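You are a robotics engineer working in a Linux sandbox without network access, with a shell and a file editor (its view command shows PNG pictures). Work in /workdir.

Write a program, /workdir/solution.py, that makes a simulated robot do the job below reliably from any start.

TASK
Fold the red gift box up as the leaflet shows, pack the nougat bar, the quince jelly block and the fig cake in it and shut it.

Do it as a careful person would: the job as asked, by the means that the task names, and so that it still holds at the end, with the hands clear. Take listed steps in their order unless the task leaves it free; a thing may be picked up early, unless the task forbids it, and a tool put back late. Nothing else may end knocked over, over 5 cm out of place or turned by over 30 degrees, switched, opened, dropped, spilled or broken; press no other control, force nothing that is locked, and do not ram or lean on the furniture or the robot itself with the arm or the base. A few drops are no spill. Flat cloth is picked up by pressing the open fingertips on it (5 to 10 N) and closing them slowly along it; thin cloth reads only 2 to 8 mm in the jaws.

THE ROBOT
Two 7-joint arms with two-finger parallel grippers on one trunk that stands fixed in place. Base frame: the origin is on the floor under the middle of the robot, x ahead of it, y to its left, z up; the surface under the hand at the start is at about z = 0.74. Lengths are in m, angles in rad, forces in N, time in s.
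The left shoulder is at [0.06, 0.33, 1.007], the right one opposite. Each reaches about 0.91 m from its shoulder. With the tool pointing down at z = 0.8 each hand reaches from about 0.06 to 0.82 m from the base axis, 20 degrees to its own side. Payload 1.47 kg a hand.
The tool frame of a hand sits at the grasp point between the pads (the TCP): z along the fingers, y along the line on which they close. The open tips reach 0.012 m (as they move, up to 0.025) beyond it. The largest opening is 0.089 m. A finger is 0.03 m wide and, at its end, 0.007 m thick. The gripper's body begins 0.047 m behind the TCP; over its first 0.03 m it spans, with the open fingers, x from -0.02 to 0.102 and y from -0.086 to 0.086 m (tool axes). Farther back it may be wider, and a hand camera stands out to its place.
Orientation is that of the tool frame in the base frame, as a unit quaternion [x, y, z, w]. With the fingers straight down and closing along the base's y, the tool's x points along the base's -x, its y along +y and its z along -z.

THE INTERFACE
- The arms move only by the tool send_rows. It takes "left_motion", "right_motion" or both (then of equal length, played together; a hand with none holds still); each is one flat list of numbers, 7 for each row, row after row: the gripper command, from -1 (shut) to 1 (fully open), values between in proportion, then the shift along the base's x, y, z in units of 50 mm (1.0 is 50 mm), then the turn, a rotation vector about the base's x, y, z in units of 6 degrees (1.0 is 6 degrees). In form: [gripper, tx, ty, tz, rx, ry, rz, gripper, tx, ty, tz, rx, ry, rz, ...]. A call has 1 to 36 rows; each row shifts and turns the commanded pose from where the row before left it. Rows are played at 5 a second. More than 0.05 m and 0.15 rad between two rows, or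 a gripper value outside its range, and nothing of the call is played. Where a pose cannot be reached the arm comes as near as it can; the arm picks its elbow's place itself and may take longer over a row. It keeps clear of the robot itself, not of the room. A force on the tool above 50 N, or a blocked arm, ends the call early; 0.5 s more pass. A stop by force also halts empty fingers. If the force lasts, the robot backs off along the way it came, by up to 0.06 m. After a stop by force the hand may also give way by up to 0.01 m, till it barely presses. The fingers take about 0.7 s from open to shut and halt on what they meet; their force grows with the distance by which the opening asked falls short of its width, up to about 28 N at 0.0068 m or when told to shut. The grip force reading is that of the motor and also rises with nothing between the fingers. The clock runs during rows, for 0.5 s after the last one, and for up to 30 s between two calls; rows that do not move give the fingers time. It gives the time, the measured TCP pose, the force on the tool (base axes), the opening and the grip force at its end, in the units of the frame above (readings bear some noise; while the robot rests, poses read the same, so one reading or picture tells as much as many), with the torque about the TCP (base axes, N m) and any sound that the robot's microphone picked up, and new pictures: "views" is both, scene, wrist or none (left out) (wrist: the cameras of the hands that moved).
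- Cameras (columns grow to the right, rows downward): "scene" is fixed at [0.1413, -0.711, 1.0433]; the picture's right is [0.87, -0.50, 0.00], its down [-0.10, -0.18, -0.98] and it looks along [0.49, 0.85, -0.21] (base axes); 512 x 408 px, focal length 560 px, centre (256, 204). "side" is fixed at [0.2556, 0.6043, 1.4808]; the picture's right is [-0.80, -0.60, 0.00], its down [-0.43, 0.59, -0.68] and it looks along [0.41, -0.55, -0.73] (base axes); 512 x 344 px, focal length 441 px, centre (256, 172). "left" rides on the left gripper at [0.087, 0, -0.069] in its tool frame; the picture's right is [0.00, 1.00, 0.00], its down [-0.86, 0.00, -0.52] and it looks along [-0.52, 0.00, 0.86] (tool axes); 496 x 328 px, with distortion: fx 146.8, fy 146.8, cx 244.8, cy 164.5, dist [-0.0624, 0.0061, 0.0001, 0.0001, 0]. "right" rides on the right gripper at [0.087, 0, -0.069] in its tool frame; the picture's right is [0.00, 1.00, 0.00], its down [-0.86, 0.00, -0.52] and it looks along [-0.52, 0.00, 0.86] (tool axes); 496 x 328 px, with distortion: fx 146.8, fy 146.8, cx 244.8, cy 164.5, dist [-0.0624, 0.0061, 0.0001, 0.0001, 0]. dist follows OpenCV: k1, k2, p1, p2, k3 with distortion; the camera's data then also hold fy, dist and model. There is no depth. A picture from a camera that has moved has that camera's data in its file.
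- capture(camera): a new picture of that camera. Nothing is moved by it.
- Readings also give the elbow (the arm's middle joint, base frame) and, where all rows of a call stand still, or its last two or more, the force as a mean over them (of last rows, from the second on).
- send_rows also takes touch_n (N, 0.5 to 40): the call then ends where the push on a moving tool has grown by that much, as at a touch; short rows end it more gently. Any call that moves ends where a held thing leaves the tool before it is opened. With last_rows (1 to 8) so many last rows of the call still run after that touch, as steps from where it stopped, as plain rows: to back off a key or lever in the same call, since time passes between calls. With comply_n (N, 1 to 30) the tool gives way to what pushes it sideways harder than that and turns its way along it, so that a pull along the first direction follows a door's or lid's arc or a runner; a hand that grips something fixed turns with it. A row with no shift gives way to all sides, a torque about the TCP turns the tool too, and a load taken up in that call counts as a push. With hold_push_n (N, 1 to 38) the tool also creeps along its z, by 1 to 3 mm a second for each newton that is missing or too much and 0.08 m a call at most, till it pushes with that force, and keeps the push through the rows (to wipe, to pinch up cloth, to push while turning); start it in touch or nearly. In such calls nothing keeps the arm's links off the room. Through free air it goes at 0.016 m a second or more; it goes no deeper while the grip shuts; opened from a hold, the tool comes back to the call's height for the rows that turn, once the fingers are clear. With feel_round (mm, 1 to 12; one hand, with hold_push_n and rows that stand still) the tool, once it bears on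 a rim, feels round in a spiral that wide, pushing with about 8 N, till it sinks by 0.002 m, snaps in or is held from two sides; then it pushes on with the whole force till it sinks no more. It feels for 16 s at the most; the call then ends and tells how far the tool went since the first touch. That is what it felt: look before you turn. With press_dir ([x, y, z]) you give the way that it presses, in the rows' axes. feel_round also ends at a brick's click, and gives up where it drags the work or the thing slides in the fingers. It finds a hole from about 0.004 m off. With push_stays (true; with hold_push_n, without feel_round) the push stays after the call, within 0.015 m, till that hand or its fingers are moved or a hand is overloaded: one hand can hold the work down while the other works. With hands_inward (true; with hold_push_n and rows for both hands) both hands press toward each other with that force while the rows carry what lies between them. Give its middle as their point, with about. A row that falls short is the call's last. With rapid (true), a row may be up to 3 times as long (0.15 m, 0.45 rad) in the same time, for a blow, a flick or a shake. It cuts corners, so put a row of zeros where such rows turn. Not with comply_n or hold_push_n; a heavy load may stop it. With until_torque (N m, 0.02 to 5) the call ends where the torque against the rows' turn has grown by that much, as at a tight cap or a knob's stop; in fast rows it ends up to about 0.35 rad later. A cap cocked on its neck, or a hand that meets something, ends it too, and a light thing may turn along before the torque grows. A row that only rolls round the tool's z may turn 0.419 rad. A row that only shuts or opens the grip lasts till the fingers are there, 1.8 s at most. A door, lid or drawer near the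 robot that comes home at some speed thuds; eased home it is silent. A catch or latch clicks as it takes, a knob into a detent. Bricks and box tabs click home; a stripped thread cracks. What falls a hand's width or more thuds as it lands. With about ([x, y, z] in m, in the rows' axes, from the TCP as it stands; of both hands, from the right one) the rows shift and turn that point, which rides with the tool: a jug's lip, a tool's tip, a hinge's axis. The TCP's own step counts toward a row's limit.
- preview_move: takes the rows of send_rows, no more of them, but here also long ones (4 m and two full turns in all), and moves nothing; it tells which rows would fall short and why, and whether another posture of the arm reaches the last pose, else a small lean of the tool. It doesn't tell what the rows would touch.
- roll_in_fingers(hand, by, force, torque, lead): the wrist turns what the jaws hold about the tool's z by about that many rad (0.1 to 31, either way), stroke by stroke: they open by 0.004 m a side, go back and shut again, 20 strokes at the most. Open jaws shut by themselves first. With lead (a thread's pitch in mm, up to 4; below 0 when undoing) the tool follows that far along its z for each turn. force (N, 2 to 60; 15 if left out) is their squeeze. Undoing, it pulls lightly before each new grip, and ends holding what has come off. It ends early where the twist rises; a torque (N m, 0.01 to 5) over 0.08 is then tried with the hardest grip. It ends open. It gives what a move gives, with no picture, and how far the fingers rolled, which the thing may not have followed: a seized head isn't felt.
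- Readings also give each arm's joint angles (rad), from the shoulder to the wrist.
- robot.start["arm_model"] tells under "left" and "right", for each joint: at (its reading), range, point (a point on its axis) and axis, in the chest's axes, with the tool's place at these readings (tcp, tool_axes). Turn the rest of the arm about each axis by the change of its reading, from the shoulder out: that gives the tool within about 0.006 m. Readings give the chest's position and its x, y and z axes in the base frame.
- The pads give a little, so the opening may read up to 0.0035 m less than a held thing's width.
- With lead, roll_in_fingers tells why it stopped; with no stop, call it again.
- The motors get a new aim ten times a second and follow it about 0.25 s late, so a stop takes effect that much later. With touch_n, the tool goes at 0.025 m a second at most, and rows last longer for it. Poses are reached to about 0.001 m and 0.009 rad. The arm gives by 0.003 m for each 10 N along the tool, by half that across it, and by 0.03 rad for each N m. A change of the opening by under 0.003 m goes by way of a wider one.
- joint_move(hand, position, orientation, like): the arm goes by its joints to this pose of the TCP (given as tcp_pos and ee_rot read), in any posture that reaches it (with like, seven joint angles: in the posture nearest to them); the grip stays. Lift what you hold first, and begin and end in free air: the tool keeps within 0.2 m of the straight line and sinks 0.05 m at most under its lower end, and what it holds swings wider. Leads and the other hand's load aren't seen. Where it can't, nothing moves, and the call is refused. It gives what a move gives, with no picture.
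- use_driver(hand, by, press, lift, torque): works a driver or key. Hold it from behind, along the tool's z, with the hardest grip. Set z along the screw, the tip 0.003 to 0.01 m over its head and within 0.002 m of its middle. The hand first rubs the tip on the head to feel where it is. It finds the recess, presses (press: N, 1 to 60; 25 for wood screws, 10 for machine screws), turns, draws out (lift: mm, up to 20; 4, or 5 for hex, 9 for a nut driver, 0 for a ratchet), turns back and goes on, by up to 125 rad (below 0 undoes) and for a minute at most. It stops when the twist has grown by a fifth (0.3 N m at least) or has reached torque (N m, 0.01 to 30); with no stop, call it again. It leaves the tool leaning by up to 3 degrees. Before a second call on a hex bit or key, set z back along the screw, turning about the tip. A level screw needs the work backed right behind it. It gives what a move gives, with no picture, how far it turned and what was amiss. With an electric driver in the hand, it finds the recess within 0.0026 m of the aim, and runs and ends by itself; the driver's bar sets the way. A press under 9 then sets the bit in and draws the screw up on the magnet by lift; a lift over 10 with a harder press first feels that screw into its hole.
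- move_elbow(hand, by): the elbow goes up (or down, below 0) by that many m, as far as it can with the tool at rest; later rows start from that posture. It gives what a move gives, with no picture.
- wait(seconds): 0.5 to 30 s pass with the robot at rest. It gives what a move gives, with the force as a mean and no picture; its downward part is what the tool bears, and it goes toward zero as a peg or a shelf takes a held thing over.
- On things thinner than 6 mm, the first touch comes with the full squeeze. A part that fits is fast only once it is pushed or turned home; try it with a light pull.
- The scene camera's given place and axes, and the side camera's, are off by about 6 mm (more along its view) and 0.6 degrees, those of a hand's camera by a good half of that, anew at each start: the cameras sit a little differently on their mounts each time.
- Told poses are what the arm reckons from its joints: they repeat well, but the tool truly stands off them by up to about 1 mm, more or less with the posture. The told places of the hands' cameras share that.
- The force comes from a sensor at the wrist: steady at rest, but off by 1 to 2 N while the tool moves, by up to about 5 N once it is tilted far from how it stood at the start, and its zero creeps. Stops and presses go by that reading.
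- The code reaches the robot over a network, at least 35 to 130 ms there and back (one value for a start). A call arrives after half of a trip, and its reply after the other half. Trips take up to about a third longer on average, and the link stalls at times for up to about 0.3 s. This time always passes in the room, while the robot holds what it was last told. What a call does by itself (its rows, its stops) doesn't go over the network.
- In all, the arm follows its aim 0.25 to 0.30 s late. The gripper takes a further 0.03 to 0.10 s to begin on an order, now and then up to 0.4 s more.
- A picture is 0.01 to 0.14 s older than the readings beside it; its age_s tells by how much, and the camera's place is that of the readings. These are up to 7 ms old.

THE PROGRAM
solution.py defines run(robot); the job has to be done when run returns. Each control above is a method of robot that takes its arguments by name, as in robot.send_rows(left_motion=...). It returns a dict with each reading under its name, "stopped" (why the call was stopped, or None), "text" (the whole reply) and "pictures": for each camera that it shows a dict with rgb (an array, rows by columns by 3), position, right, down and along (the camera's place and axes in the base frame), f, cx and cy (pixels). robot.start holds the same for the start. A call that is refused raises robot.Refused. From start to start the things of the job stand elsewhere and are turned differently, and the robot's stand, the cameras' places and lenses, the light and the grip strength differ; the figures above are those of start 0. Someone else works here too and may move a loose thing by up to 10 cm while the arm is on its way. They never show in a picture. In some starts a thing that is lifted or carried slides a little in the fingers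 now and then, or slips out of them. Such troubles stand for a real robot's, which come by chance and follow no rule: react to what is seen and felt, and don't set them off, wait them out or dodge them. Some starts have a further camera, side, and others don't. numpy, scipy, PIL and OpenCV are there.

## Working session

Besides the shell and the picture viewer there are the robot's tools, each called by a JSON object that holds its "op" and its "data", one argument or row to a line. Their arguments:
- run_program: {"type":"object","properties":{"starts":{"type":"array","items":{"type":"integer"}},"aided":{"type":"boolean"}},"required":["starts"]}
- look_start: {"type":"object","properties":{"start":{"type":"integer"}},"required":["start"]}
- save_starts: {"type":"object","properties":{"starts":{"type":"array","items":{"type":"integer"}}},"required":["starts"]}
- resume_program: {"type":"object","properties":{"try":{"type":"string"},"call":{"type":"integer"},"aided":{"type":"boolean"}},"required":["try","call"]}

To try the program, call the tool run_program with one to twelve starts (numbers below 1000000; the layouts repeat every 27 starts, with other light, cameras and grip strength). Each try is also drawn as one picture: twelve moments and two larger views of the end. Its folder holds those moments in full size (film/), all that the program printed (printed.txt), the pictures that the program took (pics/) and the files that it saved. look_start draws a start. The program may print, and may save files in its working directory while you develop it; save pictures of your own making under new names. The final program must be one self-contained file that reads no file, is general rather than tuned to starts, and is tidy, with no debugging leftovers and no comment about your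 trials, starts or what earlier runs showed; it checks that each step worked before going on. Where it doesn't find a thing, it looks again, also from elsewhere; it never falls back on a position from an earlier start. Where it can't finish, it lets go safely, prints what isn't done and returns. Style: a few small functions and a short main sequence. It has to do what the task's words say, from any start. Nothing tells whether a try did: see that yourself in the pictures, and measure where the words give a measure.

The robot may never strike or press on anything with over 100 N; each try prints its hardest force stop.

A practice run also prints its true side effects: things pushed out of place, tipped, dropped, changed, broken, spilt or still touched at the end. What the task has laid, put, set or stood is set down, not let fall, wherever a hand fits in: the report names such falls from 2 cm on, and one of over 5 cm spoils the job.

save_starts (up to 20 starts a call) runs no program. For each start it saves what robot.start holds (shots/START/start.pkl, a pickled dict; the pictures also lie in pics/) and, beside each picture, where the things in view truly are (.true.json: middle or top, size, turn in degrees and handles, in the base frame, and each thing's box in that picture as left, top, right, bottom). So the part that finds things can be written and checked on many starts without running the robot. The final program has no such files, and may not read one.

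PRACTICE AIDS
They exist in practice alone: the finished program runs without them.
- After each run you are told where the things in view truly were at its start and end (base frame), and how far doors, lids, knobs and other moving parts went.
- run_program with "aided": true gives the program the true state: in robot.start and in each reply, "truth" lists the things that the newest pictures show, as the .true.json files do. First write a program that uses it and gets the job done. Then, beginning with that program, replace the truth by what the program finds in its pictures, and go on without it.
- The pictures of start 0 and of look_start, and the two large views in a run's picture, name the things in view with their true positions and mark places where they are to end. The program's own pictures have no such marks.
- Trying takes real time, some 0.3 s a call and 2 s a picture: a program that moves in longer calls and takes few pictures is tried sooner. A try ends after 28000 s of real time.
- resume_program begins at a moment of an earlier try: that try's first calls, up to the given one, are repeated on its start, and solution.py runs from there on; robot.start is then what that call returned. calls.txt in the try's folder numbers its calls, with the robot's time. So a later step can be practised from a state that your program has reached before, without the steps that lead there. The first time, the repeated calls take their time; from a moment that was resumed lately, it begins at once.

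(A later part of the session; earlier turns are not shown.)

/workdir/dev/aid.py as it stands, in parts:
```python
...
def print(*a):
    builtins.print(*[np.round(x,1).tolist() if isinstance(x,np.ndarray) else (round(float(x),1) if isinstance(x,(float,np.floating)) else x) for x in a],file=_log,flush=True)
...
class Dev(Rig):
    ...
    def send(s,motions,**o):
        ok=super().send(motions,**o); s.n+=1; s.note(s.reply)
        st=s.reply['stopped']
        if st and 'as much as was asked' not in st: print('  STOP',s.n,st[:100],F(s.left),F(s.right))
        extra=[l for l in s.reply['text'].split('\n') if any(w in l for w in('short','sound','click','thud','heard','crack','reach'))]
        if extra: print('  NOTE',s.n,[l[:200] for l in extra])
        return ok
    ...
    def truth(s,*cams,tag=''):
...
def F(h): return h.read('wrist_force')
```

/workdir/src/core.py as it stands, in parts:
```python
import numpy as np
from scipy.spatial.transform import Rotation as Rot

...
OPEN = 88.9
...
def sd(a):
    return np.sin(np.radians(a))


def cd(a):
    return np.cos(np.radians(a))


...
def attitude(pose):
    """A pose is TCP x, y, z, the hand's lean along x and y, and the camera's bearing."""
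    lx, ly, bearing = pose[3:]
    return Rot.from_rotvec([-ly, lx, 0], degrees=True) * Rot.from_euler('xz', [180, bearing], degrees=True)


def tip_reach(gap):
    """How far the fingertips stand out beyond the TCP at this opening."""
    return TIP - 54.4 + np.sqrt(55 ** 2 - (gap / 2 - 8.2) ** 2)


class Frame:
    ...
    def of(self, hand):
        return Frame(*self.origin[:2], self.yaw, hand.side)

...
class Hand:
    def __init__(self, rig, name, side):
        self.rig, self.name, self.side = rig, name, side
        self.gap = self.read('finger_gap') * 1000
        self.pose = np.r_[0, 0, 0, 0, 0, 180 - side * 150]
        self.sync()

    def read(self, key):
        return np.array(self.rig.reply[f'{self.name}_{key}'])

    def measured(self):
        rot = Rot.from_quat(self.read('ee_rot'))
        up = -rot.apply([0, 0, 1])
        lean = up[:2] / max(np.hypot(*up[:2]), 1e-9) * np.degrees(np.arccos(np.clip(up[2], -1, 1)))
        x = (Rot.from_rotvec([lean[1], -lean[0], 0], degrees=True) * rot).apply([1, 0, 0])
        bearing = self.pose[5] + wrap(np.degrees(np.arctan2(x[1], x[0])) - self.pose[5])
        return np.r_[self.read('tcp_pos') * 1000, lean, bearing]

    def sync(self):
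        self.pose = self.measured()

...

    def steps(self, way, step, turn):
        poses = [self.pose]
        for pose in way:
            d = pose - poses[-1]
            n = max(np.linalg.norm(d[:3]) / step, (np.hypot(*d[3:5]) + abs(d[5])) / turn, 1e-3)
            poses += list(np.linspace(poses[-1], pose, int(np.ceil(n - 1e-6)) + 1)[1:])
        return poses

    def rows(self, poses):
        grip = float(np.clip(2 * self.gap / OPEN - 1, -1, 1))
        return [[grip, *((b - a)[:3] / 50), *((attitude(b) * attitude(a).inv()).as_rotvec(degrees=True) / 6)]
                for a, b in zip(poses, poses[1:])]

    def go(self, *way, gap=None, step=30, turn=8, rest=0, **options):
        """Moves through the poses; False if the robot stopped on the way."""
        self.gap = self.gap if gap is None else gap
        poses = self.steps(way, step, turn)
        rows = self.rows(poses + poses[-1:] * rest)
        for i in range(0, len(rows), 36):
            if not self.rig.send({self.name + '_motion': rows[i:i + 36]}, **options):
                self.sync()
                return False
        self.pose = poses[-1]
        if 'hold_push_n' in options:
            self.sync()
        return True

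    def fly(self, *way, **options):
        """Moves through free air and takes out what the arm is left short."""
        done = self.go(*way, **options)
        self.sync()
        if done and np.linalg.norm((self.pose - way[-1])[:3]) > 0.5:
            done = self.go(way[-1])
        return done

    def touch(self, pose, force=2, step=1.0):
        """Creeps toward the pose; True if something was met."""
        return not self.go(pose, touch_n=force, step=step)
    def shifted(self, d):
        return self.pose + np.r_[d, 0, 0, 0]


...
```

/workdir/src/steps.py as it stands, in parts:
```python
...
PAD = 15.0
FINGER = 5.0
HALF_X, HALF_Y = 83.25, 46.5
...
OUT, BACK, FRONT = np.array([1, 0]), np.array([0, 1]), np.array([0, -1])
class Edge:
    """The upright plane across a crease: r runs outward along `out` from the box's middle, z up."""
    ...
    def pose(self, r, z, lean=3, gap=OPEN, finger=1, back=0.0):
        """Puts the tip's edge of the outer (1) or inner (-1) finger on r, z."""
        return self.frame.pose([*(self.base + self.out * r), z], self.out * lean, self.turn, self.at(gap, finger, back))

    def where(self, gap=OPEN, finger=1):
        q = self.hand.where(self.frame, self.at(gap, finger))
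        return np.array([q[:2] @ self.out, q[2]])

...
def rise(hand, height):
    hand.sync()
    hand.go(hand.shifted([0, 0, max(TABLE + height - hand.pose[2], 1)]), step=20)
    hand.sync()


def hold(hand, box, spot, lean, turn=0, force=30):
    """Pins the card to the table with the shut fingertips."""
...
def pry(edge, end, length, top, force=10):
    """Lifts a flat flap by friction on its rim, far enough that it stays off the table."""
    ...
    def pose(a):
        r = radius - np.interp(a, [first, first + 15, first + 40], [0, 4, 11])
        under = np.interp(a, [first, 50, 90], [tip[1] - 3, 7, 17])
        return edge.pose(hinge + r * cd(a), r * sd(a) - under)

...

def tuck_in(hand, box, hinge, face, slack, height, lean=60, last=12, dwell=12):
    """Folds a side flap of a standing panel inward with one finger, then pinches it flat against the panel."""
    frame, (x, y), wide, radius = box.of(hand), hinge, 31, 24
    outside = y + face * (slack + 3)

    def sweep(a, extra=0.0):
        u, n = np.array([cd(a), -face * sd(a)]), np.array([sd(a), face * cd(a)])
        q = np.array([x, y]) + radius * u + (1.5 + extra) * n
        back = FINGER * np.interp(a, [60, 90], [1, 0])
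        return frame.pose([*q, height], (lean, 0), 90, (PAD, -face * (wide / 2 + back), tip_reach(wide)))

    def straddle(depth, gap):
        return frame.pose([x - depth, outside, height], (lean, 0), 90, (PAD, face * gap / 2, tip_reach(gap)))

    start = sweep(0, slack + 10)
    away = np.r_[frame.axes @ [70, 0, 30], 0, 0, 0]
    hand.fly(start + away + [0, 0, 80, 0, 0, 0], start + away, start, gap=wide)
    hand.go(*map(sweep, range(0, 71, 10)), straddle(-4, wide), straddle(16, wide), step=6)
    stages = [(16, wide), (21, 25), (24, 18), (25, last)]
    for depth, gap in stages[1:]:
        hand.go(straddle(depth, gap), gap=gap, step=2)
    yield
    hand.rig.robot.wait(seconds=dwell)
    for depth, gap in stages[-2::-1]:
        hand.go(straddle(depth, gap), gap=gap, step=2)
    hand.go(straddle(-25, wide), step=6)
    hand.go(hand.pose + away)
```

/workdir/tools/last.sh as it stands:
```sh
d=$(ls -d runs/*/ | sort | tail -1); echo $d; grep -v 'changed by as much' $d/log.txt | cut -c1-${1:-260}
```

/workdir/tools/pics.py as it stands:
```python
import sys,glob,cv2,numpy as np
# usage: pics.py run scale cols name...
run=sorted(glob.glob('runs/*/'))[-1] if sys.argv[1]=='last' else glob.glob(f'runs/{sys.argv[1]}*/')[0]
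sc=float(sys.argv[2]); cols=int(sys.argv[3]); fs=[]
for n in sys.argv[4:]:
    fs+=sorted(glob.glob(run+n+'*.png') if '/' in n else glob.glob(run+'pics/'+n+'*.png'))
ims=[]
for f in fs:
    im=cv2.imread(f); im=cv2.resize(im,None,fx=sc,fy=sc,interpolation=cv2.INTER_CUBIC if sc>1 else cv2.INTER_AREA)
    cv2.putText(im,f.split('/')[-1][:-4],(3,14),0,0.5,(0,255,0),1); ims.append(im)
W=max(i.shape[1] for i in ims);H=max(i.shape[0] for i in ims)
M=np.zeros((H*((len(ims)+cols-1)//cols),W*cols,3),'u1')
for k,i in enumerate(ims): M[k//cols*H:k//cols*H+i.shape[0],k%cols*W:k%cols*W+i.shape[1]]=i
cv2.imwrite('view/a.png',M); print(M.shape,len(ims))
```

```bash
cd /workdir; sh tools/last.sh
```

```text
runs/020_start9/
[2]  box [0.486, 0.08, 0.741] -84.0 t0 | back=79 front=80 lid=8 rfe=-1 rtop=1 tuck=17
True [-0.2, -1.3, 28.6]
[9]  box [0.486, 0.08, 0.741] -84.0 t0 | back=78 front=80 lfe=-1 lid=8 rfe=-1 rtop=1? tuck=17
start [0.7, 11.8, 5.9] [-0.7, -2.2, 28.9] [116.4, 86.2, 28.8] [6.3, -6.6, 4.7] [0.3, 0.7, -0.6, 2.0, 1.5, 1.4, -2.6] [277.0, 285.1, 1206.2]
[12]  box [0.486, 0.079, 0.741] -85.0 t0 | back=78 front=80 lbe=-1 lfe=-1 lid=8 rfe=-1 rtop=1? tuck=17?
0 [-2.1, 9.5, 5.1] [-0.5, -1.9, 28.7] [112.9, 67.8, 28.0] [6.2, -6.7, 4.7] [0.3, 0.6, -0.6, 2.1, 1.5, 1.4, -2.6] [269.0, 283.8, 1214.0]
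[14]  box [0.486, 0.079, 0.741] -85.0 t0 | back=78 front=80 lbe=25 lfe=-1 lid=8 rfe=-1 rtop=1? tuck=17?
30 [1.9, 1.4, -1.1] [-0.8, -2.1, 29.2] [104.7, 55.1, 25.7] [6.2, -6.7, 4.7] [0.4, 0.6, -0.6, 2.1, 1.5, 1.4, -2.7] [263.0, 282.1, 1220.2]
[16]  box [0.486, 0.079, 0.741] -85.0 t0 | back=92 front=80 lbe=35 lfe=-1 lid=7 rfe=-1 rtop=1? tuck=17?
50 [1.4, 1.5, -1.6] [-0.8, -2.2, 29.2] [99.8, 47.8, 25.7] [6.2, -6.7, 4.7] [0.4, 0.6, -0.5, 2.2, 1.5, 1.4, -2.7] [259.1, 281.1, 1223.0]
[18]  box [0.486, 0.079, 0.741] -85.0 t0 | back=92 front=80 lbe=53 lfe=-1 lid=7 rfe=-1 rtop=1? tuck=17?
70 [1.1, 1.1, -0.6] [-0.6, -2.1, 29.3] [92.6, 41.3, 26.1] [6.2, -6.7, 4.7] [0.4, 0.6, -0.5, 2.2, 1.5, 1.3, -2.7] [255.0, 278.9, 1226.2]
[20]  box [0.486, 0.079, 0.741] -85.0 t0 | back=92 front=80 lbe=77 lfe=-1 lid=7 rfe=-1 rtop=1? tuck=17?
-4 [1.1, 1.6, 0.3] [-0.6, -2.1, 28.9] [87.5, 38.4, 26.3] [6.2, -6.7, 4.7] [0.4, 0.6, -0.5, 2.2, 1.5, 1.3, -2.7] [251.9, 276.9, 1228.0]
[23]  box [0.486, 0.079, 0.741] -85.0 t0 | back=92 front=80 lbe=92 lfe=-1 lid=7 rfe=-1 rtop=1? tuck=17?
4 [0.0, 1.5, -0.4] [-0.6, -2.2, 29.0] [78.8, 38.3, 26.3] [6.2, -6.7, 4.7] [0.4, 0.6, -0.5, 2.2, 1.5, 1.3, -2.7] [251.2, 275.1, 1229.0]
[26]  box [0.486, 0.079, 0.741] -85.0 t0 | back=90 front=80 lbe=110 lfe=-1 lid=7 rfe=-1 rtop=1? tuck=17?
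10 [-0.4, 1.3, 0.0] [-0.8, -2.5, 29.3] [72.8, 38.2, 26.0] [6.2, -6.7, 4.7] [0.4, 0.6, -0.5, 2.2, 1.5, 1.3, -2.7] [250.1, 273.1, 1229.2]
[29]  box [0.486, 0.079, 0.741] -85.0 t0 | back=84 front=80 lbe=118 lfe=-1 lid=7 rfe=-1 rtop=1? tuck=17?
16 [0.6, 1.2, -0.2] [-0.6, -2.3, 29.1] [67.0, 38.0, 25.7] [6.2, -6.7, 4.7] [0.4, 0.6, -0.5, 2.2, 1.5, 1.3, -2.7] [249.9, 272.0, 1229.0]
[32]  box [0.486, 0.079, 0.741] -85.0 t0 | back=84 front=80 lbe=126 lfe=-1 lid=7 rfe=-1 rtop=1? tuck=17?
```

```bash
cd /workdir; python3 - <<'E'
s=open('src/core.py').read()
s=s.replace('''    def fly(self, *way, **options):''','''    def follow(self, stages):
        """Plays one row for each pair of pose and opening."""
        rows, last = [], self.pose
        for pose, self.gap in stages:
            rows += self.rows([last, pose])
            last = pose
        done = self.rig.send({self.name + '_motion': rows})
        self.pose = last if done else self.measured()
        return done

    def fly(self, *way, **options):''')
open('src/core.py','w').write(s)
s=open('src/steps.py').read()
i=s.index('def tuck_in')
s=s[:i]+'''def tuck_in(hand, box, hinge, face, slack, height, lean=60, last=12, dwell=12):
    """Folds a side flap of a standing panel inward with one finger, then pinches it flat against the panel."""
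    frame, (x, y), wide, radius = box.of(hand), hinge, 31, 24
    outside = y + face * (slack + 3)

    def sweep(a, extra=0.0):
        u, n = np.array([cd(a), -face * sd(a)]), np.array([sd(a), face * cd(a)])
        q = np.array([x, y]) + radius * u + (1.5 + extra) * n
        back = FINGER * np.interp(a, [60, 90], [1, 0])
        return frame.pose([*q, height], (lean, 0), 90, (PAD, -face * (wide / 2 + back), tip_reach(wide)))

    def straddle(depth, gap):
        return frame.pose([x - depth, outside, height], (lean, 0), 90, (PAD, face * gap / 2, tip_reach(gap)))

    start = sweep(0, slack + 19)
    away = np.r_[frame.axes @ [70, 0, 30], 0, 0, 0]
    stages = [(straddle(depth, gap), gap) for depth, gap in [(16, wide), (19, 27), (21, 23), (23, 19), (25, 15.5), (25, last)]]
    done = (hand.fly(start + away + [0, 0, 80, 0, 0, 0], start + away, start, gap=wide)
            and hand.go(*map(sweep, range(0, 71, 10)), straddle(-4, wide), stages[0][0], step=5)
            and hand.follow(stages))
    yield
    hand.rig.robot.wait(seconds=dwell)
    hand.follow(stages[::-1])
    hand.go(straddle(-25, wide), step=6)
    hand.go(hand.pose + away)
    return done


def roll_wall(edge):
    """Scoops the side wall up and rolls its inner half over the ears, till the tab is in its slot."""
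    hand = edge.hand

    def scoop(r, z, lean, gap=0):
        return edge.pose(r, z, lean, gap, -1, FINGER)

    def raised(a):
        return scoop(HALF_X + 103 * cd(a), 103 * sd(a), np.interp(a, [30, 70], [40, 30]))

    def rolled(a):
        lean = np.interp(a, [170, 225, 250, 270], [30, 12, 4, 0])
        r, z = 80 + 42 * cd(a) + 1.5 * sd(a), 64.5 + 42 * sd(a) - 1.5 * cd(a)
        gap = min(60, (np.interp(a, [180, 225, 270], [90, 87, 85]) - r) / cd(lean)) if a > 180 else 60
        return edge.pose(r, z, lean, gap, -1, np.interp(a, [140, 170], [FINGER, 0])), gap

    hand.fly(scoop(228, 60, 40), scoop(224, 10, 40), gap=0)
    hand.go(scoop(188, 10, 40), *map(raised, range(15, 61, 15)), step=6)
    yield 'scooped'
    a = 60
    stages = [(scoop(HALF_X + 103 * cd(a), 103 * sd(a), 32, g), g) for g in range(6, 61, 6)]
    hand.follow(stages)
    hand.go(*[scoop(HALF_X + 103 * cd(a), 103 * sd(a), 30, 60) for a in (70, 80, 90, 100)], rolled(125)[0], step=6)
    yield 'up'
    hand.go(*[rolled(a)[0] for a in range(135, 181, 9)], step=5)
    yield 'level'
    hand.follow([rolled(a) for a in (190, 199, 207, 215, 222, 229)])
    yield 'down'
    hand.follow([rolled(a) for a in (235, 241, 247, 253, 259)])
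    yield 'near'
    hand.follow([rolled(a) for a in (264.5, 270)])
    yield 'home'
    hand.go(gap=5, rest=3)
    yield 'pinched'
    hand.go(gap=24, rest=2)
    rise(hand, 150)
'''
open('src/steps.py','w').write(s)
E
cat > solution.py <<'E'
import sys; sys.path.insert(0,'/workdir/dev')
from aid import *
from steps import *
def run(robot):
    r=Dev(robot); w=r.left; h=w.other
    w.pose[5]=450; w.sync()
    box=r.truth('scene','side')
    rise(h,220); print(hold(h,box,(36,-4),(8,0),270),F(h)); box=r.truth('scene','side')
    for face in(1,-1):
        for _ in tuck_in(w,box,(80,face*46.5),face,6,40): print(F(w),F(h),w.read('finger_gap')*1000); r.truth('left','scene')
        box=r.truth('left','scene')
    rise(w,150)
    e=Edge(w,box,OUT,-5)
    print(pry(e,216,66,58),w.read('joint angles')); r.truth('left','scene')
    rise(w,70)
    for tag in roll_wall(e):
        print(tag,F(w),F(h),w.read('finger_gap')*1000,w.read('grasp_force'),w.read('joint angles')); r.truth('left','scene')
    r.truth('left','scene','side')
E
```

```text
(no output)
```

{"op": "resume_program", "data": {
  "try": "017_start9",
  "call": 80,
  "aided": true
}}

```text
start 9: the program ran to its end; ended at 276 s after 79 calls; force stops 0; side effects: gift box is still touched; picture: runs/021_start9/film.png
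truly, at the start (base frame, m): red gift box middle [0.486, 0.082, 0.741], turned -84.0 degrees; nougat bar middle [0.393, -0.123, 0.748], turned 56.0 degrees; red gift box inside top [0.49, 0.082, 0.743], turned -84.0 degrees; quince jelly block middle [0.729, -0.168, 0.748], turned -45.0 degrees; fig cake middle [0.667, 0.328, 0.748], turned -143.0 degrees; cross head middle [0.525, 0.445, 0.753], turned 135.0 degrees; red gift box left inner wall middle [0.466, 0.265, 0.741], turned to -0.0 degrees (shut 90.0, open 0.0); red gift box left wall top middle [0.469, 0.231, 0.741], turned to -0.0 degrees (shut 90.0, open 0.0); red gift box left back ear middle [0.551, 0.19, 0.741], turned to 0.0 degrees (shut 90.0, open 0.0); red gift box left outer wall middle [0.473, 0.196, 0.741], turned to -0.0 degrees (shut 90.0, open 0.0); red gift box left lid wing middle [0.628, 0.193, 0.741], turned to 0.0 degrees (shut 90.0, open 0.0); cross head middle [0.605, 0.51, 0.753], turned 110.0 degrees; bell cover middle [0.695, 0.44, 0.752], turned 90.0 degrees; finial nut middle [0.5, 0.53, 0.756], turned 90.0 degrees; red gift box right front ear middle [0.421, -0.026, 0.741], turned to -0.0 degrees (shut 90.0, open 0.0); red gift box left front ear middle [0.399, 0.173, 0.741], turned to -0.0 degrees (shut 90.0, open 0.0)
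truly, at the end (base frame, m): red gift box middle [0.488, 0.081, 0.741], turned -85.0 degrees; nougat bar middle [0.393, -0.123, 0.748], turned 56.0 degrees; red gift box inside top [0.492, 0.081, 0.743], turned -85.0 degrees; quince jelly block middle [0.729, -0.168, 0.748], turned -45.0 degrees; fig cake middle [0.667, 0.328, 0.748], turned -143.0 degrees; red gift box front wall middle [0.433, 0.076, 0.772], turned to 74.7 degrees (shut 90.0, open 0.0); red gift box back wall middle [0.54, 0.086, 0.773], turned to 78.7 degrees (shut 90.0, open 0.0); red gift box left inner wall middle [0.478, 0.179, 0.813], turned to 70.4 degrees (shut 90.0, open 0.0); red gift box right front ear middle [0.443, -0.024, 0.77], turned to -1.0 degrees (shut 90.0, open 0.0); red gift box right outer wall middle [0.498, -0.034, 0.742], turned to 0.3 degrees (shut 90.0, open 0.0); red gift box left lid wing middle [0.542, 0.181, 0.847], turned to -1.3 degrees (shut 90.0, open 0.0); red gift box right back ear middle [0.549, -0.014, 0.771], turned to -0.7 degrees (shut 90.0, open 0.0); red gift box left wall top middle [0.476, 0.204, 0.793], turned to 28.0 degrees (shut 90.0, open 0.0); red gift box tuck flap middle [0.551, 0.087, 0.92], turned to 14.2 degrees (shut 90.0, open 0.0); red gift box lid middle [0.551, 0.087, 0.848], turned to 5.7 degrees (shut 90.0, open 0.0); red gift box right wall top middle [0.502, -0.068, 0.742], turned to 1.0 degrees (shut 90.0, open 0.0)
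truly, parts that move: red gift box left inner wall turns from 90 (shut) to 0 (open) degrees: -0 at the start, -0 to 129.7 on the way, 70.4 at the end; red gift box left wall top turns from 90 (shut) to 0 (open) degrees: -0 at the start, -0 to 58.8 on the way, 28 at the end; red gift box left back ear turns from 90 (shut) to 0 (open) degrees: 0 at the start, -0.8 to 165.3 on the way, 89.5 at the end; red gift box left outer wall turns from 90 (shut) to 0 (open) degrees: -0 at the start, -0.1 to 92.3 on the way, 90.1 at the end; red gift box left lid wing turns from 90 (shut) to 0 (open) degrees: 0 at the start, -1.5 to 0 on the way, -1.3 at the end; red gift box right front ear turns from 90 (shut) to 0 (open) degrees: -0 at the start, -1.1 to -0 on the way, -1 at the end; red gift box left front ear turns from 90 (shut) to 0 (open) degrees: -0 at the start, -1.1 to 160.1 on the way, 89.6 at the end; red gift box right wall top turns from 90 (shut) to 0 (open) degrees: 1.4 at the start, 1 to 1.4 on the way, 1 at the end
```

```bash
cd /workdir; sh tools/last.sh
```

```text
runs/021_start9/
[2]  box [0.486, 0.08, 0.741] -84.0 t0 | back=79 front=80 lid=8 rfe=-1 rtop=1 tuck=17
True [-2.0, -0.9, 29.6]
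[12]  box [0.487, 0.081, 0.741] -84.0 t0 | back=75 front=80 lfe=-1 lid=7 rfe=-1 rtop=1 tuck=17
[-0.5, 1.3, -0.9] [-1.1, -0.7, 29.4] 10.5
[18]  box [0.487, 0.081, 0.741] -84.0 t0 | back=83 front=80 lbe=165 lfe=-1 lid=5 rfe=-1 rtop=1? tuck=17?
[23]  box [0.487, 0.081, 0.741] -84.0 t0 | back=79 front=80 lbe=94? lfe=-1? lid=6 lwing=-1 rfe=-1 rtop=1 tuck=17?
  STOP 27 stopped in row 6 (left hand): the held thing left the tool; the commanded pose is now the measured o [0.8, -0.1, 0.4] [-0.6, -0.5, 28.8]
[0.8, -0.1, 0.4] [-0.6, -0.5, 28.8] 12.3
[29]  box [0.487, 0.081, 0.741] -85.0 t0 | back=79 front=81 lbe=94 lfe=160 lid=6 lwing=-1? rfe=-1 rtop=1 tuck=17?
  STOP 30 stopped in row 1 (left hand): the held thing left the tool; the commanded pose is now the measured o [0.5, 0.1, 0.1] [-0.8, -0.8, 29.2]
[34]  box [0.487, 0.081, 0.741] -85.0 t0 | back=79 front=75 lbe=94? lfe=95? lid=6 lwing=-1? rfe=-1 rtop=1 tuck=17?
True [0.3, 0.1, -0.2, 2.5, 0.1, 0.5, -3.0]
[47]  box [0.488, 0.081, 0.741] -85.0 t0 | back=79 front=75 lbe=94 lfe=95 lid=6 lin=24 lwing=-1? rfe=-1 rtop=1 tuck=17?
scooped [0.2, 0.4, -0.5] [-1.3, -1.1, 29.5] 0.0 19.7 [-1.5, 1.0, 1.5, 2.4, -0.7, 0.7, -2.5]
[53]  box [0.488, 0.081, 0.741] -85.0 t0 | back=79 front=75 lbe=94 lfe=95 lid=6? lin=44 lout=42 ltop=9 lwing=-1 rfe=-1 rtop=1? tuck=17?
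up [0.0, 0.1, 0.0] [-0.6, -1.0, 28.9] 60.0 0.3 [-1.3, 1.0, 1.5, 2.4, -0.8, 0.7, -2.4]
[57]  box [0.488, 0.081, 0.741] -85.0 t0 | back=79 front=75 lbe=94 lfe=95 lid=6? lin=40 lout=88 ltop=8 lwing=-1 rfe=-1 rtop=1? tuck=17?
level [0.2, -0.8, 1.3] [0.1, -0.7, 27.5] 60.0 0.5 [-1.2, 0.9, 1.4, 2.4, -0.8, 0.6, -2.3]
[60]  box [0.488, 0.081, 0.741] -85.0 t0 | back=79 front=75 lbe=101 lfe=98 lid=6 lin=81 lout=92 ltop=15 lwing=-1 rfe=-1 rtop=1? tuck=17?
down [0.1, -1.8, 0.9] [-1.0, -1.0, 30.3] 36.3 1.1 [-1.0, 0.7, 1.3, 2.3, -0.9, 0.7, -2.1]
[63]  box [0.488, 0.081, 0.741] -85.0 t0 | back=79 front=75 lbe=89 lfe=90 lid=6? lin=130 lout=89 ltop=11 lwing=-1 rfe=-1 rtop=1? tuck=17?
near [-0.6, -3.8, 2.6] [-1.0, -0.6, 29.4] 17.7 5.9 [-0.8, 0.7, 1.2, 2.3, -0.9, 0.8, -2.1]
[66]  box [0.488, 0.081, 0.741] -85.0 t0 | back=79 front=75 lbe=90 lfe=90 lid=6? lin=127 lout=90 ltop=40 lwing=-1 rfe=-1 rtop=1? tuck=17?
home [-0.2, -3.9, 2.4] [-0.9, -0.5, 28.9] 10.5 11.0 [-0.8, 0.7, 1.2, 2.3, -0.9, 0.8, -2.0]
[69]  box [0.488, 0.081, 0.741] -85.0 t0 | back=79 front=75 lbe=90 lfe=90 lid=6? lin=123 lout=90 ltop=55 lwing=-1 rfe=-1 rtop=1? tuck=17?
pinched [0.4, -4.0, 0.2] [-0.6, -0.7, 29.4] 9.3 17.3 [-0.8, 0.7, 1.2, 2.3, -0.9, 0.8, -2.0]
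[72]  box [0.488, 0.081, 0.741] -85.0 t0 | back=79 front=75 lbe=90 lfe=90 lid=6? lin=121 lout=90 ltop=59 lwing=-1 rfe=-1 rtop=1? tuck=17?
[77]  box [0.488, 0.081, 0.741] -85.0 t0 | back=79 front=75 lbe=90? lfe=90? lid=6 lin=70 lout=90? ltop=28 lwing=-1 rfe=-1 rtop=1 tuck=14
```

```bash
cd /workdir; ls runs/021*/pics | grep png | tail -22 | tr '\n' ' '; python3 tools/pics.py 021 1 3 $(ls runs/021*/pics | grep png | tail -13 | sed 's/.png//' | sed -n '1p;3p;7p;9p;11p;12p')
```

```text
134_scene.png 140_left.png 141_scene.png 154_left.png 155_scene.png 160_left.png 161_scene.png 164_left.png 165_scene.png 167_left.png 168_scene.png 170_left.png 171_scene.png 173_left.png 174_scene.png 176_left.png 177_scene.png 179_left.png 180_scene.png 183_left.png 184_scene.png 185_side.png (816, 1536, 3) 6
```

View /workdir/view/a.png

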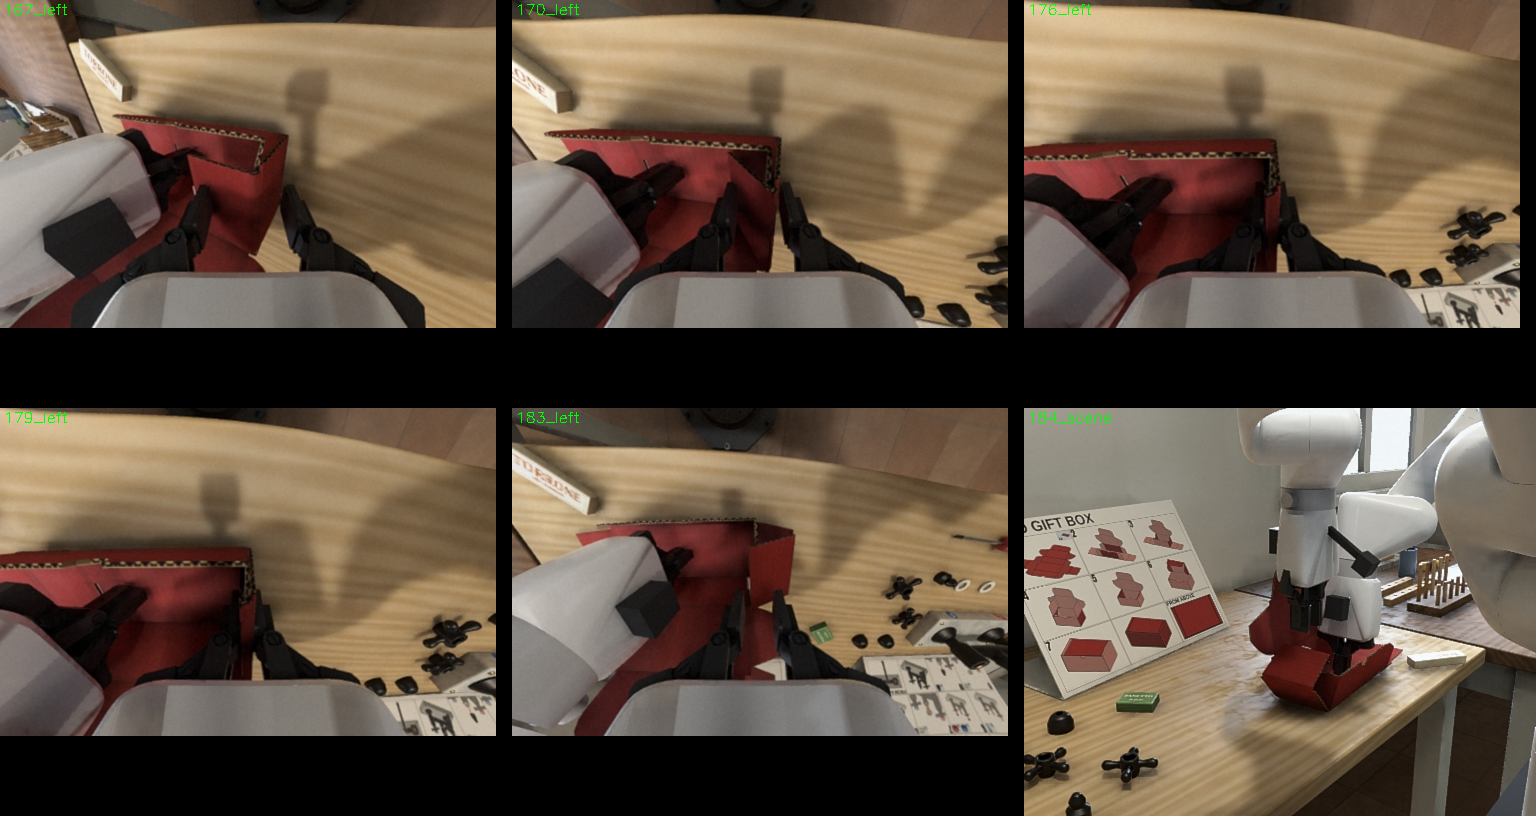

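```bash
cd /workdir
python3 - <<'E'
s=open('src/core.py').read()
i=s.index('    def steps(self'); j=s.index('    def fly(')
s=s[:i]+'''    def steps(self, way, step, turn):
        poses = [self.pose]
        for pose in way:
            d = pose - poses[-1]
            n = max(np.linalg.norm(d[:3]) / step, (np.hypot(*d[3:5]) + abs(d[5])) / turn, 1e-3)
            poses += list(np.linspace(poses[-1], pose, int(np.ceil(n - 1e-6)) + 1)[1:])
        return poses[1:]

    def rows(self, stages):
        poses = [self.pose] + [pose for pose, _ in stages]
        return [[np.clip(2 * gap / OPEN - 1, -1, 1), *((b - a)[:3] / 50),
                 *((attitude(b) * attitude(a).inv()).as_rotvec(degrees=True) / 6)]
                for a, (b, gap) in zip(poses, stages)]

    def follow(self, stages, **options):
        """Plays one row for each pair of pose and opening; False if the robot stopped on the way."""
        while stages:
            self.gap = stages[:36][-1][1]
            if self.rig.send({self.name + '_motion': self.rows(stages[:36])}, **options):
                self.pose, stages = stages[:36][-1][0], stages[36:]
                continue
            self.sync()
            slip = re.search(r'row (\\d+).*left the tool', self.rig.reply['stopped'])
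            if not slip or self.loaded:
                return False
            (pose, gap), *stages = stages[int(slip[1]) - 1:]
            stages = [(p, gap) for p in self.steps([pose], 15, 5)] + stages
        if 'hold_push_n' in options:
            self.sync()
        return True

    def go(self, *way, gap=None, step=30, turn=8, rest=0, **options):
        poses = self.steps(way, step, turn)
        poses += (poses[-1:] or [self.pose]) * rest
        return self.follow([(pose, self.gap if gap is None else gap) for pose in poses], **options)

'''+s[j:]
s=s.replace("import numpy as np\n","import re\n\nimport numpy as np\n",1)
s=s.replace("self.rig, self.name, self.side = rig, name, side\n","self.rig, self.name, self.side, self.loaded = rig, name, side, False\n")
open('src/core.py','w').write(s)
E
cat -n runs/021*/calls.txt | tail -32 | awk '{printf "%s:%s ", $2,$5}'
cat > solution.py <<'E'
import sys; sys.path.insert(0,'/workdir/dev')
from aid import *
from steps import *
def run(robot):
    r=Dev(robot); w=r.left; h=w.other
    w.pose[5]=186; w.sync(); h.pose[5]=-84; h.sync()
    box=r.truth('left','scene')
    def show(tag): print(tag,F(w),F(h),w.read('finger_gap')*1000,w.read('grasp_force'),w.where(box.of(w))); r.truth('left')
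    w.go(gap=0,rest=4); show('shut')
    for i in range(4):
        w.go(w.shifted([0,0,-3]),step=1); show(i)
    w.go(gap=24,rest=3); show('open')
    rise(w,150); r.truth('left','scene')
E
```

```text
128:capture 129:capture 130:send_rows 131:send_rows 132:send_rows 133:send_rows 134:capture 135:capture 136:send_rows 137:send_rows 138:capture 139:capture 140:send_rows 141:capture 142:capture 143:send_rows 144:capture 145:capture 146:send_rows 147:capture 148:capture 149:send_rows 150:capture 151:capture 152:send_rows 153:capture 154:capture 155:send_rows 156:send_rows 157:capture 158:capture 159:capture 
```

{"op": "resume_program", "data": {
  "try": "021_start9",
  "call": 149,
  "aided": true
}}

```text
start 9: the program ran to its end; ended at 282 s after 17 calls; force stops 0; side effects: gift box is still touched; picture: runs/022_start9/film.png
truly, at the start (base frame, m): red gift box middle [0.486, 0.082, 0.741], turned -84.0 degrees; nougat bar middle [0.393, -0.123, 0.748], turned 56.0 degrees; red gift box inside top [0.49, 0.082, 0.743], turned -84.0 degrees; quince jelly block middle [0.729, -0.168, 0.748], turned -45.0 degrees; fig cake middle [0.667, 0.328, 0.748], turned -143.0 degrees; cross head middle [0.525, 0.445, 0.753], turned 135.0 degrees; red gift box left inner wall middle [0.466, 0.265, 0.741], turned to -0.0 degrees (shut 90.0, open 0.0); red gift box left wall top middle [0.469, 0.231, 0.741], turned to -0.0 degrees (shut 90.0, open 0.0); red gift box left back ear middle [0.551, 0.19, 0.741], turned to 0.0 degrees (shut 90.0, open 0.0); red gift box left outer wall middle [0.473, 0.196, 0.741], turned to -0.0 degrees (shut 90.0, open 0.0); red gift box left lid wing middle [0.628, 0.193, 0.741], turned to 0.0 degrees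 (shut 90.0, open 0.0); cross head middle [0.605, 0.51, 0.753], turned 110.0 degrees; bell cover middle [0.695, 0.44, 0.752], turned 90.0 degrees; finial nut middle [0.5, 0.53, 0.756], turned 90.0 degrees; red gift box right front ear middle [0.421, -0.026, 0.741], turned to -0.0 degrees (shut 90.0, open 0.0); red gift box left front ear middle [0.399, 0.173, 0.741], turned to -0.0 degrees (shut 90.0, open 0.0)
truly, at the end (base frame, m): red gift box middle [0.488, 0.081, 0.741], turned -85.0 degrees; nougat bar middle [0.393, -0.123, 0.748], turned 56.0 degrees; red gift box inside top [0.492, 0.081, 0.743], turned -85.0 degrees; quince jelly block middle [0.729, -0.168, 0.748], turned -45.0 degrees; fig cake middle [0.667, 0.328, 0.748], turned -143.0 degrees; red gift box front wall middle [0.433, 0.076, 0.772], turned to 74.7 degrees (shut 90.0, open 0.0); red gift box back wall middle [0.54, 0.086, 0.773], turned to 78.7 degrees (shut 90.0, open 0.0); red gift box left inner wall middle [0.479, 0.177, 0.81], turned to 70.5 degrees (shut 90.0, open 0.0); red gift box left lid wing middle [0.542, 0.181, 0.847], turned to -1.3 degrees (shut 90.0, open 0.0); red gift box right front ear middle [0.443, -0.024, 0.77], turned to -1.0 degrees (shut 90.0, open 0.0); red gift box right outer wall middle [0.498, -0.034, 0.742], turned to 0.2 degrees (shut 90.0, open 0.0); red gift box right back ear middle [0.549, -0.014, 0.771], turned to -0.7 degrees (shut 90.0, open 0.0); red gift box left wall top middle [0.476, 0.204, 0.794], turned to 33.6 degrees (shut 90.0, open 0.0); red gift box left front ear middle [0.446, 0.158, 0.776], turned to 89.0 degrees (shut 90.0, open 0.0); red gift box left back ear middle [0.513, 0.164, 0.775], turned to 87.2 degrees (shut 90.0,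 open 0.0); red gift box lid middle [0.551, 0.087, 0.848], turned to 5.7 degrees (shut 90.0, open 0.0)
truly, parts that move: red gift box left inner wall turns from 90 (shut) to 0 (open) degrees: -0 at the start, -0 to 129.7 on the way, 70.5 at the end; red gift box left wall top turns from 90 (shut) to 0 (open) degrees: -0 at the start, -0 to 60.8 on the way, 33.6 at the end; red gift box left back ear turns from 90 (shut) to 0 (open) degrees: 0 at the start, -0.8 to 165.3 on the way, 87.2 at the end; red gift box left outer wall turns from 90 (shut) to 0 (open) degrees: -0 at the start, -0.1 to 92.3 on the way, 89.8 at the end; red gift box left lid wing turns from 90 (shut) to 0 (open) degrees: 0 at the start, -1.5 to 0 on the way, -1.3 at the end; red gift box right front ear turns from 90 (shut) to 0 (open) degrees: -0 at the start, -1.1 to -0 on the way, -1 at the end; red gift box left front ear turns from 90 (shut) to 0 (open) degrees: -0 at the start, -1.1 to 160.1 on the way, 89 at the end; red gift box right wall top turns from 90 (shut) to 0 (open) degrees: 1.4 at the start, 1 to 1.4 on the way, 1 at the end
```

```bash
cd /workdir; sh tools/last.sh
```

```text
runs/022_start9/
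[2]  box [0.488, 0.081, 0.741] -85.0 t0 | back=79 front=75 lbe=90 lfe=90 lin=123 lout=90 ltop=55 lwing=-1 rfe=-1
shut [0.5, -4.2, 0.6] [-0.5, -0.6, 29.4] 9.3 27.9 [79.9, -5.9, 23.9]
[4]  box [0.488, 0.081, 0.741] -85.0 t0 | back=79 front=75 lbe=90 lfe=90 lin=121 lout=90 ltop=58 lwing=-1 rfe=-1
0 [-2.4, -2.1, 8.8] [-0.3, -0.4, 29.0] 9.3 28.1 [79.9, -5.8, 23.9]
[6]  box [0.488, 0.081, 0.741] -85.0 t0 | back=79 front=75 lbe=90 lfe=90 lin=121 lout=90 ltop=59 lwing=-1 rfe=-1
1 [-5.1, -0.3, 16.2] [-0.2, -0.4, 28.9] 9.3 28.6 [79.9, -5.7, 23.8]
[8]  box [0.488, 0.081, 0.741] -85.0 t0 | back=79 front=75 lbe=90 lfe=90 lin=120 lout=90 ltop=59 lwing=-1 rfe=-1
2 [-6.9, 1.5, 21.4] [0.1, -0.2, 28.6] 9.3 28.8 [79.7, -5.6, 23.8]
[10]  box [0.488, 0.081, 0.741] -85.0 t0 | back=79 front=75 lbe=90 lfe=90 lin=120 lout=90 ltop=60 lwing=-1 rfe=-1
3 [-9.5, 3.6, 29.0] [0.2, -0.1, 28.6] 9.3 28.0 [79.8, -5.5, 23.6]
[12]  box [0.488, 0.081, 0.741] -85.0 t0 | back=79 front=75 lbe=90 lfe=90 lin=119 lout=90 ltop=61 lwing=-1 rfe=-1
open [-0.2, -1.2, 0.2] [-0.8, -0.8, 29.3] 24.3 1.3 [79.6, -5.9, 23.9]
[14]  box [0.488, 0.081, 0.741] -85.0 t0 | back=79 front=75 lbe=89 lfe=89 lin=116 lout=90 ltop=53 lwing=-1 rfe=-1
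[17]  box [0.488, 0.081, 0.741] -85.0 t0 | back=79 front=75 lbe=87 lfe=89 lid=6 lin=70 lout=90? ltop=34 lwing=-1 rfe=-1
```

```bash
cd /workdir; python3 - <<'E'
s=open('src/steps.py').read()
i=s.index("    hand.fly(scoop(228"); j=s.index("    yield 'level'")
s=s[:i]+'''    hand.fly(scoop(228, 60, 40), scoop(224, 10, 40), gap=0)
    hand.go(scoop(188, 10, 40), *map(raised, (15, 30)), scoop(135, 70, 34), step=6)
    hand.follow([(scoop(135 - gap / 3, 70 + gap / 8, 30, gap), gap) for gap in range(6, 61, 6)])
    yield 'scooped'
    hand.go(scoop(80, 77, 30, 60), step=4)
    yield 'up'
    hand.go(scoop(62, 76, 30, 60), step=4)
    yield 'wiped'
    hand.go(scoop(45, 72, 30, 60), rolled(180)[0], step=4)
'''+s[j:]
open('src/steps.py','w').write(s)
E
sed -n 118,134p runs/021*/calls.txt | tr '\n' ';'
cat > solution.py <<'E'
import sys; sys.path.insert(0,'/workdir/dev')
from aid import *
from steps import *
def run(robot):
    r=Dev(robot); w=r.left; h=w.other
    w.pose[5]=186; w.sync(); h.pose[5]=-84; h.sync()
    box=r.truth('left','scene')
    e=Edge(w,box,OUT,-5)
    for tag in roll_wall(e):
        print(tag,F(w),F(h),w.read('finger_gap')*1000,w.read('grasp_force')); r.truth('left')
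    r.truth('left','scene','side')
E
```

```text
118 232.5 s send_rows;119 233.3 s send_rows;120 235.1 s send_rows;121 235.8 s send_rows;122 237.6 s send_rows;123 239.0 s send_rows;124 240.6 s send_rows;125 242.2 s send_rows;126 243.8 s send_rows;127 246.5 s send_rows;128 246.6 s capture;129 246.6 s capture;130 247.4 s send_rows;131 251.2 s send_rows;132 252.0 s send_rows;133 257.3 s send_rows;134 257.4 s capture;
```

{"op": "resume_program", "data": {
  "try": "021_start9",
  "call": 130,
  "aided": true
}}

```text
start 9: the program ran to its end; ended at 276 s after 26 calls; force stops 0; side effects: gift box is still touched; picture: runs/023_start9/film.png
truly, at the start (base frame, m): red gift box middle [0.486, 0.082, 0.741], turned -84.0 degrees; nougat bar middle [0.393, -0.123, 0.748], turned 56.0 degrees; red gift box inside top [0.49, 0.082, 0.743], turned -84.0 degrees; quince jelly block middle [0.729, -0.168, 0.748], turned -45.0 degrees; fig cake middle [0.667, 0.328, 0.748], turned -143.0 degrees; cross head middle [0.525, 0.445, 0.753], turned 135.0 degrees; red gift box left inner wall middle [0.466, 0.265, 0.741], turned to -0.0 degrees (shut 90.0, open 0.0); red gift box left wall top middle [0.469, 0.231, 0.741], turned to -0.0 degrees (shut 90.0, open 0.0); red gift box left back ear middle [0.551, 0.19, 0.741], turned to 0.0 degrees (shut 90.0, open 0.0); red gift box left outer wall middle [0.473, 0.196, 0.741], turned to -0.0 degrees (shut 90.0, open 0.0); red gift box left lid wing middle [0.628, 0.193, 0.741], turned to 0.0 degrees (shut 90.0, open 0.0); cross head middle [0.605, 0.51, 0.753], turned 110.0 degrees; bell cover middle [0.695, 0.44, 0.752], turned 90.0 degrees; finial nut middle [0.5, 0.53, 0.756], turned 90.0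 degrees; red gift box right front ear middle [0.421, -0.026, 0.741], turned to -0.0 degrees (shut 90.0, open 0.0); red gift box left front ear middle [0.399, 0.173, 0.741], turned to -0.0 degrees (shut 90.0, open 0.0)
truly, at the end (base frame, m): red gift box middle [0.488, 0.081, 0.741], turned -85.0 degrees; nougat bar middle [0.393, -0.123, 0.748], turned 56.0 degrees; red gift box inside top [0.492, 0.081, 0.743], turned -85.0 degrees; quince jelly block middle [0.729, -0.168, 0.748], turned -45.0 degrees; fig cake middle [0.667, 0.328, 0.748], turned -143.0 degrees; red gift box front wall middle [0.433, 0.076, 0.772], turned to 74.7 degrees (shut 90.0, open 0.0); red gift box back wall middle [0.54, 0.086, 0.773], turned to 78.8 degrees (shut 90.0, open 0.0); red gift box left inner wall middle [0.478, 0.178, 0.812], turned to 71.7 degrees (shut 90.0, open 0.0); red gift box right front ear middle [0.443, -0.024, 0.77], turned to -1.0 degrees (shut 90.0, open 0.0); red gift box right outer wall middle [0.498, -0.034, 0.742], turned to 0.2 degrees (shut 90.0, open 0.0); red gift box left lid wing middle [0.542, 0.181, 0.847], turned to -1.3 degrees (shut 90.0, open 0.0); red gift box right back ear middle [0.549, -0.014, 0.771], turned to -0.7 degrees (shut 90.0, open 0.0); red gift box left wall top middle [0.476, 0.204, 0.794], turned to 29.2 degrees (shut 90.0, open 0.0); red gift box lid middle [0.55, 0.087, 0.848], turned to 5.7 degrees (shut 90.0, open 0.0); red gift box tuck flap middle [0.551, 0.087, 0.92], turned to 14.2 degrees (shut 90.0, open 0.0); red gift box right wall top middle [0.502, -0.068, 0.742], turned to 1.0 degrees (shut 90.0, open 0.0)
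truly, parts that move: red gift box left inner wall turns from 90 (shut) to 0 (open) degrees: -0 at the start, -0 to 130.6 on the way, 71.7 at the end; red gift box left wall top turns from 90 (shut) to 0 (open) degrees: -0 at the start, -0 to 59.3 on the way, 29.2 at the end; red gift box left back ear turns from 90 (shut) to 0 (open) degrees: 0 at the start, -0.8 to 165.3 on the way, 89.5 at the end; red gift box left outer wall turns from 90 (shut) to 0 (open) degrees: -0 at the start, -0.1 to 91.3 on the way, 90.1 at the end; red gift box left lid wing turns from 90 (shut) to 0 (open) degrees: 0 at the start, -1.5 to 0 on the way, -1.3 at the end; red gift box right front ear turns from 90 (shut) to 0 (open) degrees: -0 at the start, -1.1 to -0 on the way, -1 at the end; red gift box left front ear turns from 90 (shut) to 0 (open) degrees: -0 at the start, -1.1 to 160.1 on the way, 89.6 at the end; red gift box right wall top turns from 90 (shut) to 0 (open) degrees: 1.4 at the start, 1 to 1.4 on the way, 1 at the end
```

```bash
cd /workdir; sh tools/last.sh
```

```text
runs/023_start9/
[2]  box [0.488, 0.081, 0.741] -85.0 t0 | back=79 front=75 lbe=94 lfe=95 lid=6 lin=24 rfe=-1
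scooped [-1.4, 0.7, 1.0] [-0.9, -1.0, 28.8] 59.7 0.1
[7]  box [0.488, 0.081, 0.741] -85.0 t0 | back=79 front=75 lbe=94 lfe=95 lid=6? lin=70 lout=44 ltop=12 lwing=-1 rfe=-1 rtop=1?
up [0.7, 0.3, 1.5] [-0.8, -1.0, 29.3] 60.0 0.1
[9]  box [0.488, 0.081, 0.741] -85.0 t0 | back=79 front=75 lbe=94 lfe=95 lid=6? lin=85 lout=67 ltop=12 lwing=-1 rfe=-1 rtop=1?
wiped [0.3, -0.1, 1.5] [-0.7, -1.0, 29.2] 60.0 1.0
[11]  box [0.488, 0.081, 0.741] -85.0 t0 | back=79 front=75 lbe=94 lfe=95 lid=6? lin=83 lout=81 ltop=11 lwing=-1 rfe=-1 rtop=1?
level [-0.1, -0.6, 1.0] [-0.9, -1.4, 29.4] 60.0 0.4
[13]  box [0.488, 0.081, 0.741] -85.0 t0 | back=79 front=75 lbe=95 lfe=95 lid=6? lin=86 lout=91 ltop=10 lwing=-1 rfe=-1 rtop=1?
down [-0.2, -1.7, 1.0] [-1.1, -1.2, 29.6] 36.3 0.7
[15]  box [0.488, 0.081, 0.741] -85.0 t0 | back=79 front=75 lbe=89 lfe=90 lid=6? lin=131 lout=89 ltop=9 lwing=-1 rfe=-1 rtop=1?
near [0.0, -2.4, 3.2] [-0.9, -0.9, 29.0] 17.1 9.6
[17]  box [0.488, 0.081, 0.741] -85.0 t0 | back=79 front=75 lbe=90 lfe=90 lid=6? lin=127 lout=90 ltop=40 lwing=-1 rfe=-1 rtop=1?
home [1.2, -3.6, 0.5] [-0.7, -0.9, 29.3] 9.3 11.7
[19]  box [0.488, 0.081, 0.741] -85.0 t0 | back=79 front=75 lbe=90 lfe=90 lid=6? lin=121 lout=90 ltop=59 lwing=-1 rfe=-1 rtop=1?
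pinched [1.0, -3.7, 0.6] [-0.7, -0.8, 29.3] 9.3 11.7
[21]  box [0.488, 0.081, 0.741] -85.0 t0 | back=79 front=75 lbe=90 lfe=90 lid=6? lin=120 lout=90 ltop=59 lwing=-1 rfe=-1 rtop=1?
[26]  box [0.488, 0.081, 0.741] -85.0 t0 | back=79 front=75 lbe=90? lfe=90? lid=6 lin=72 lout=90? ltop=29 lwing=-1 rfe=-1 rtop=1 tuck=14
```

```bash
cd /workdir; cat > solution.py <<'E'
import sys; sys.path.insert(0,'/workdir/dev')
from aid import *
from steps import *
def run(robot):
    r=Dev(robot); w=r.left; h=w.other
    w.pose[5]=186; w.sync(); h.pose[5]=-84; h.sync()
    box=r.truth('left','scene')
    def show(tag): print(tag,F(w),w.read('finger_gap')*1000,w.read('grasp_force'),w.where(box.of(w))); r.truth('left')
    w.gap=10.3
    for i in range(5):
        w.go(w.shifted([0,0,-3]),step=1); show(i)
    w.go(gap=7,rest=3); show('7')
    for i in range(3):
        w.go(w.shifted([0,0,-2.5]),step=1); show(i)
    w.go(gap=24,rest=3); show('open')
    rise(w,150); r.truth('left','scene')
E
```

```text
(no output)
```

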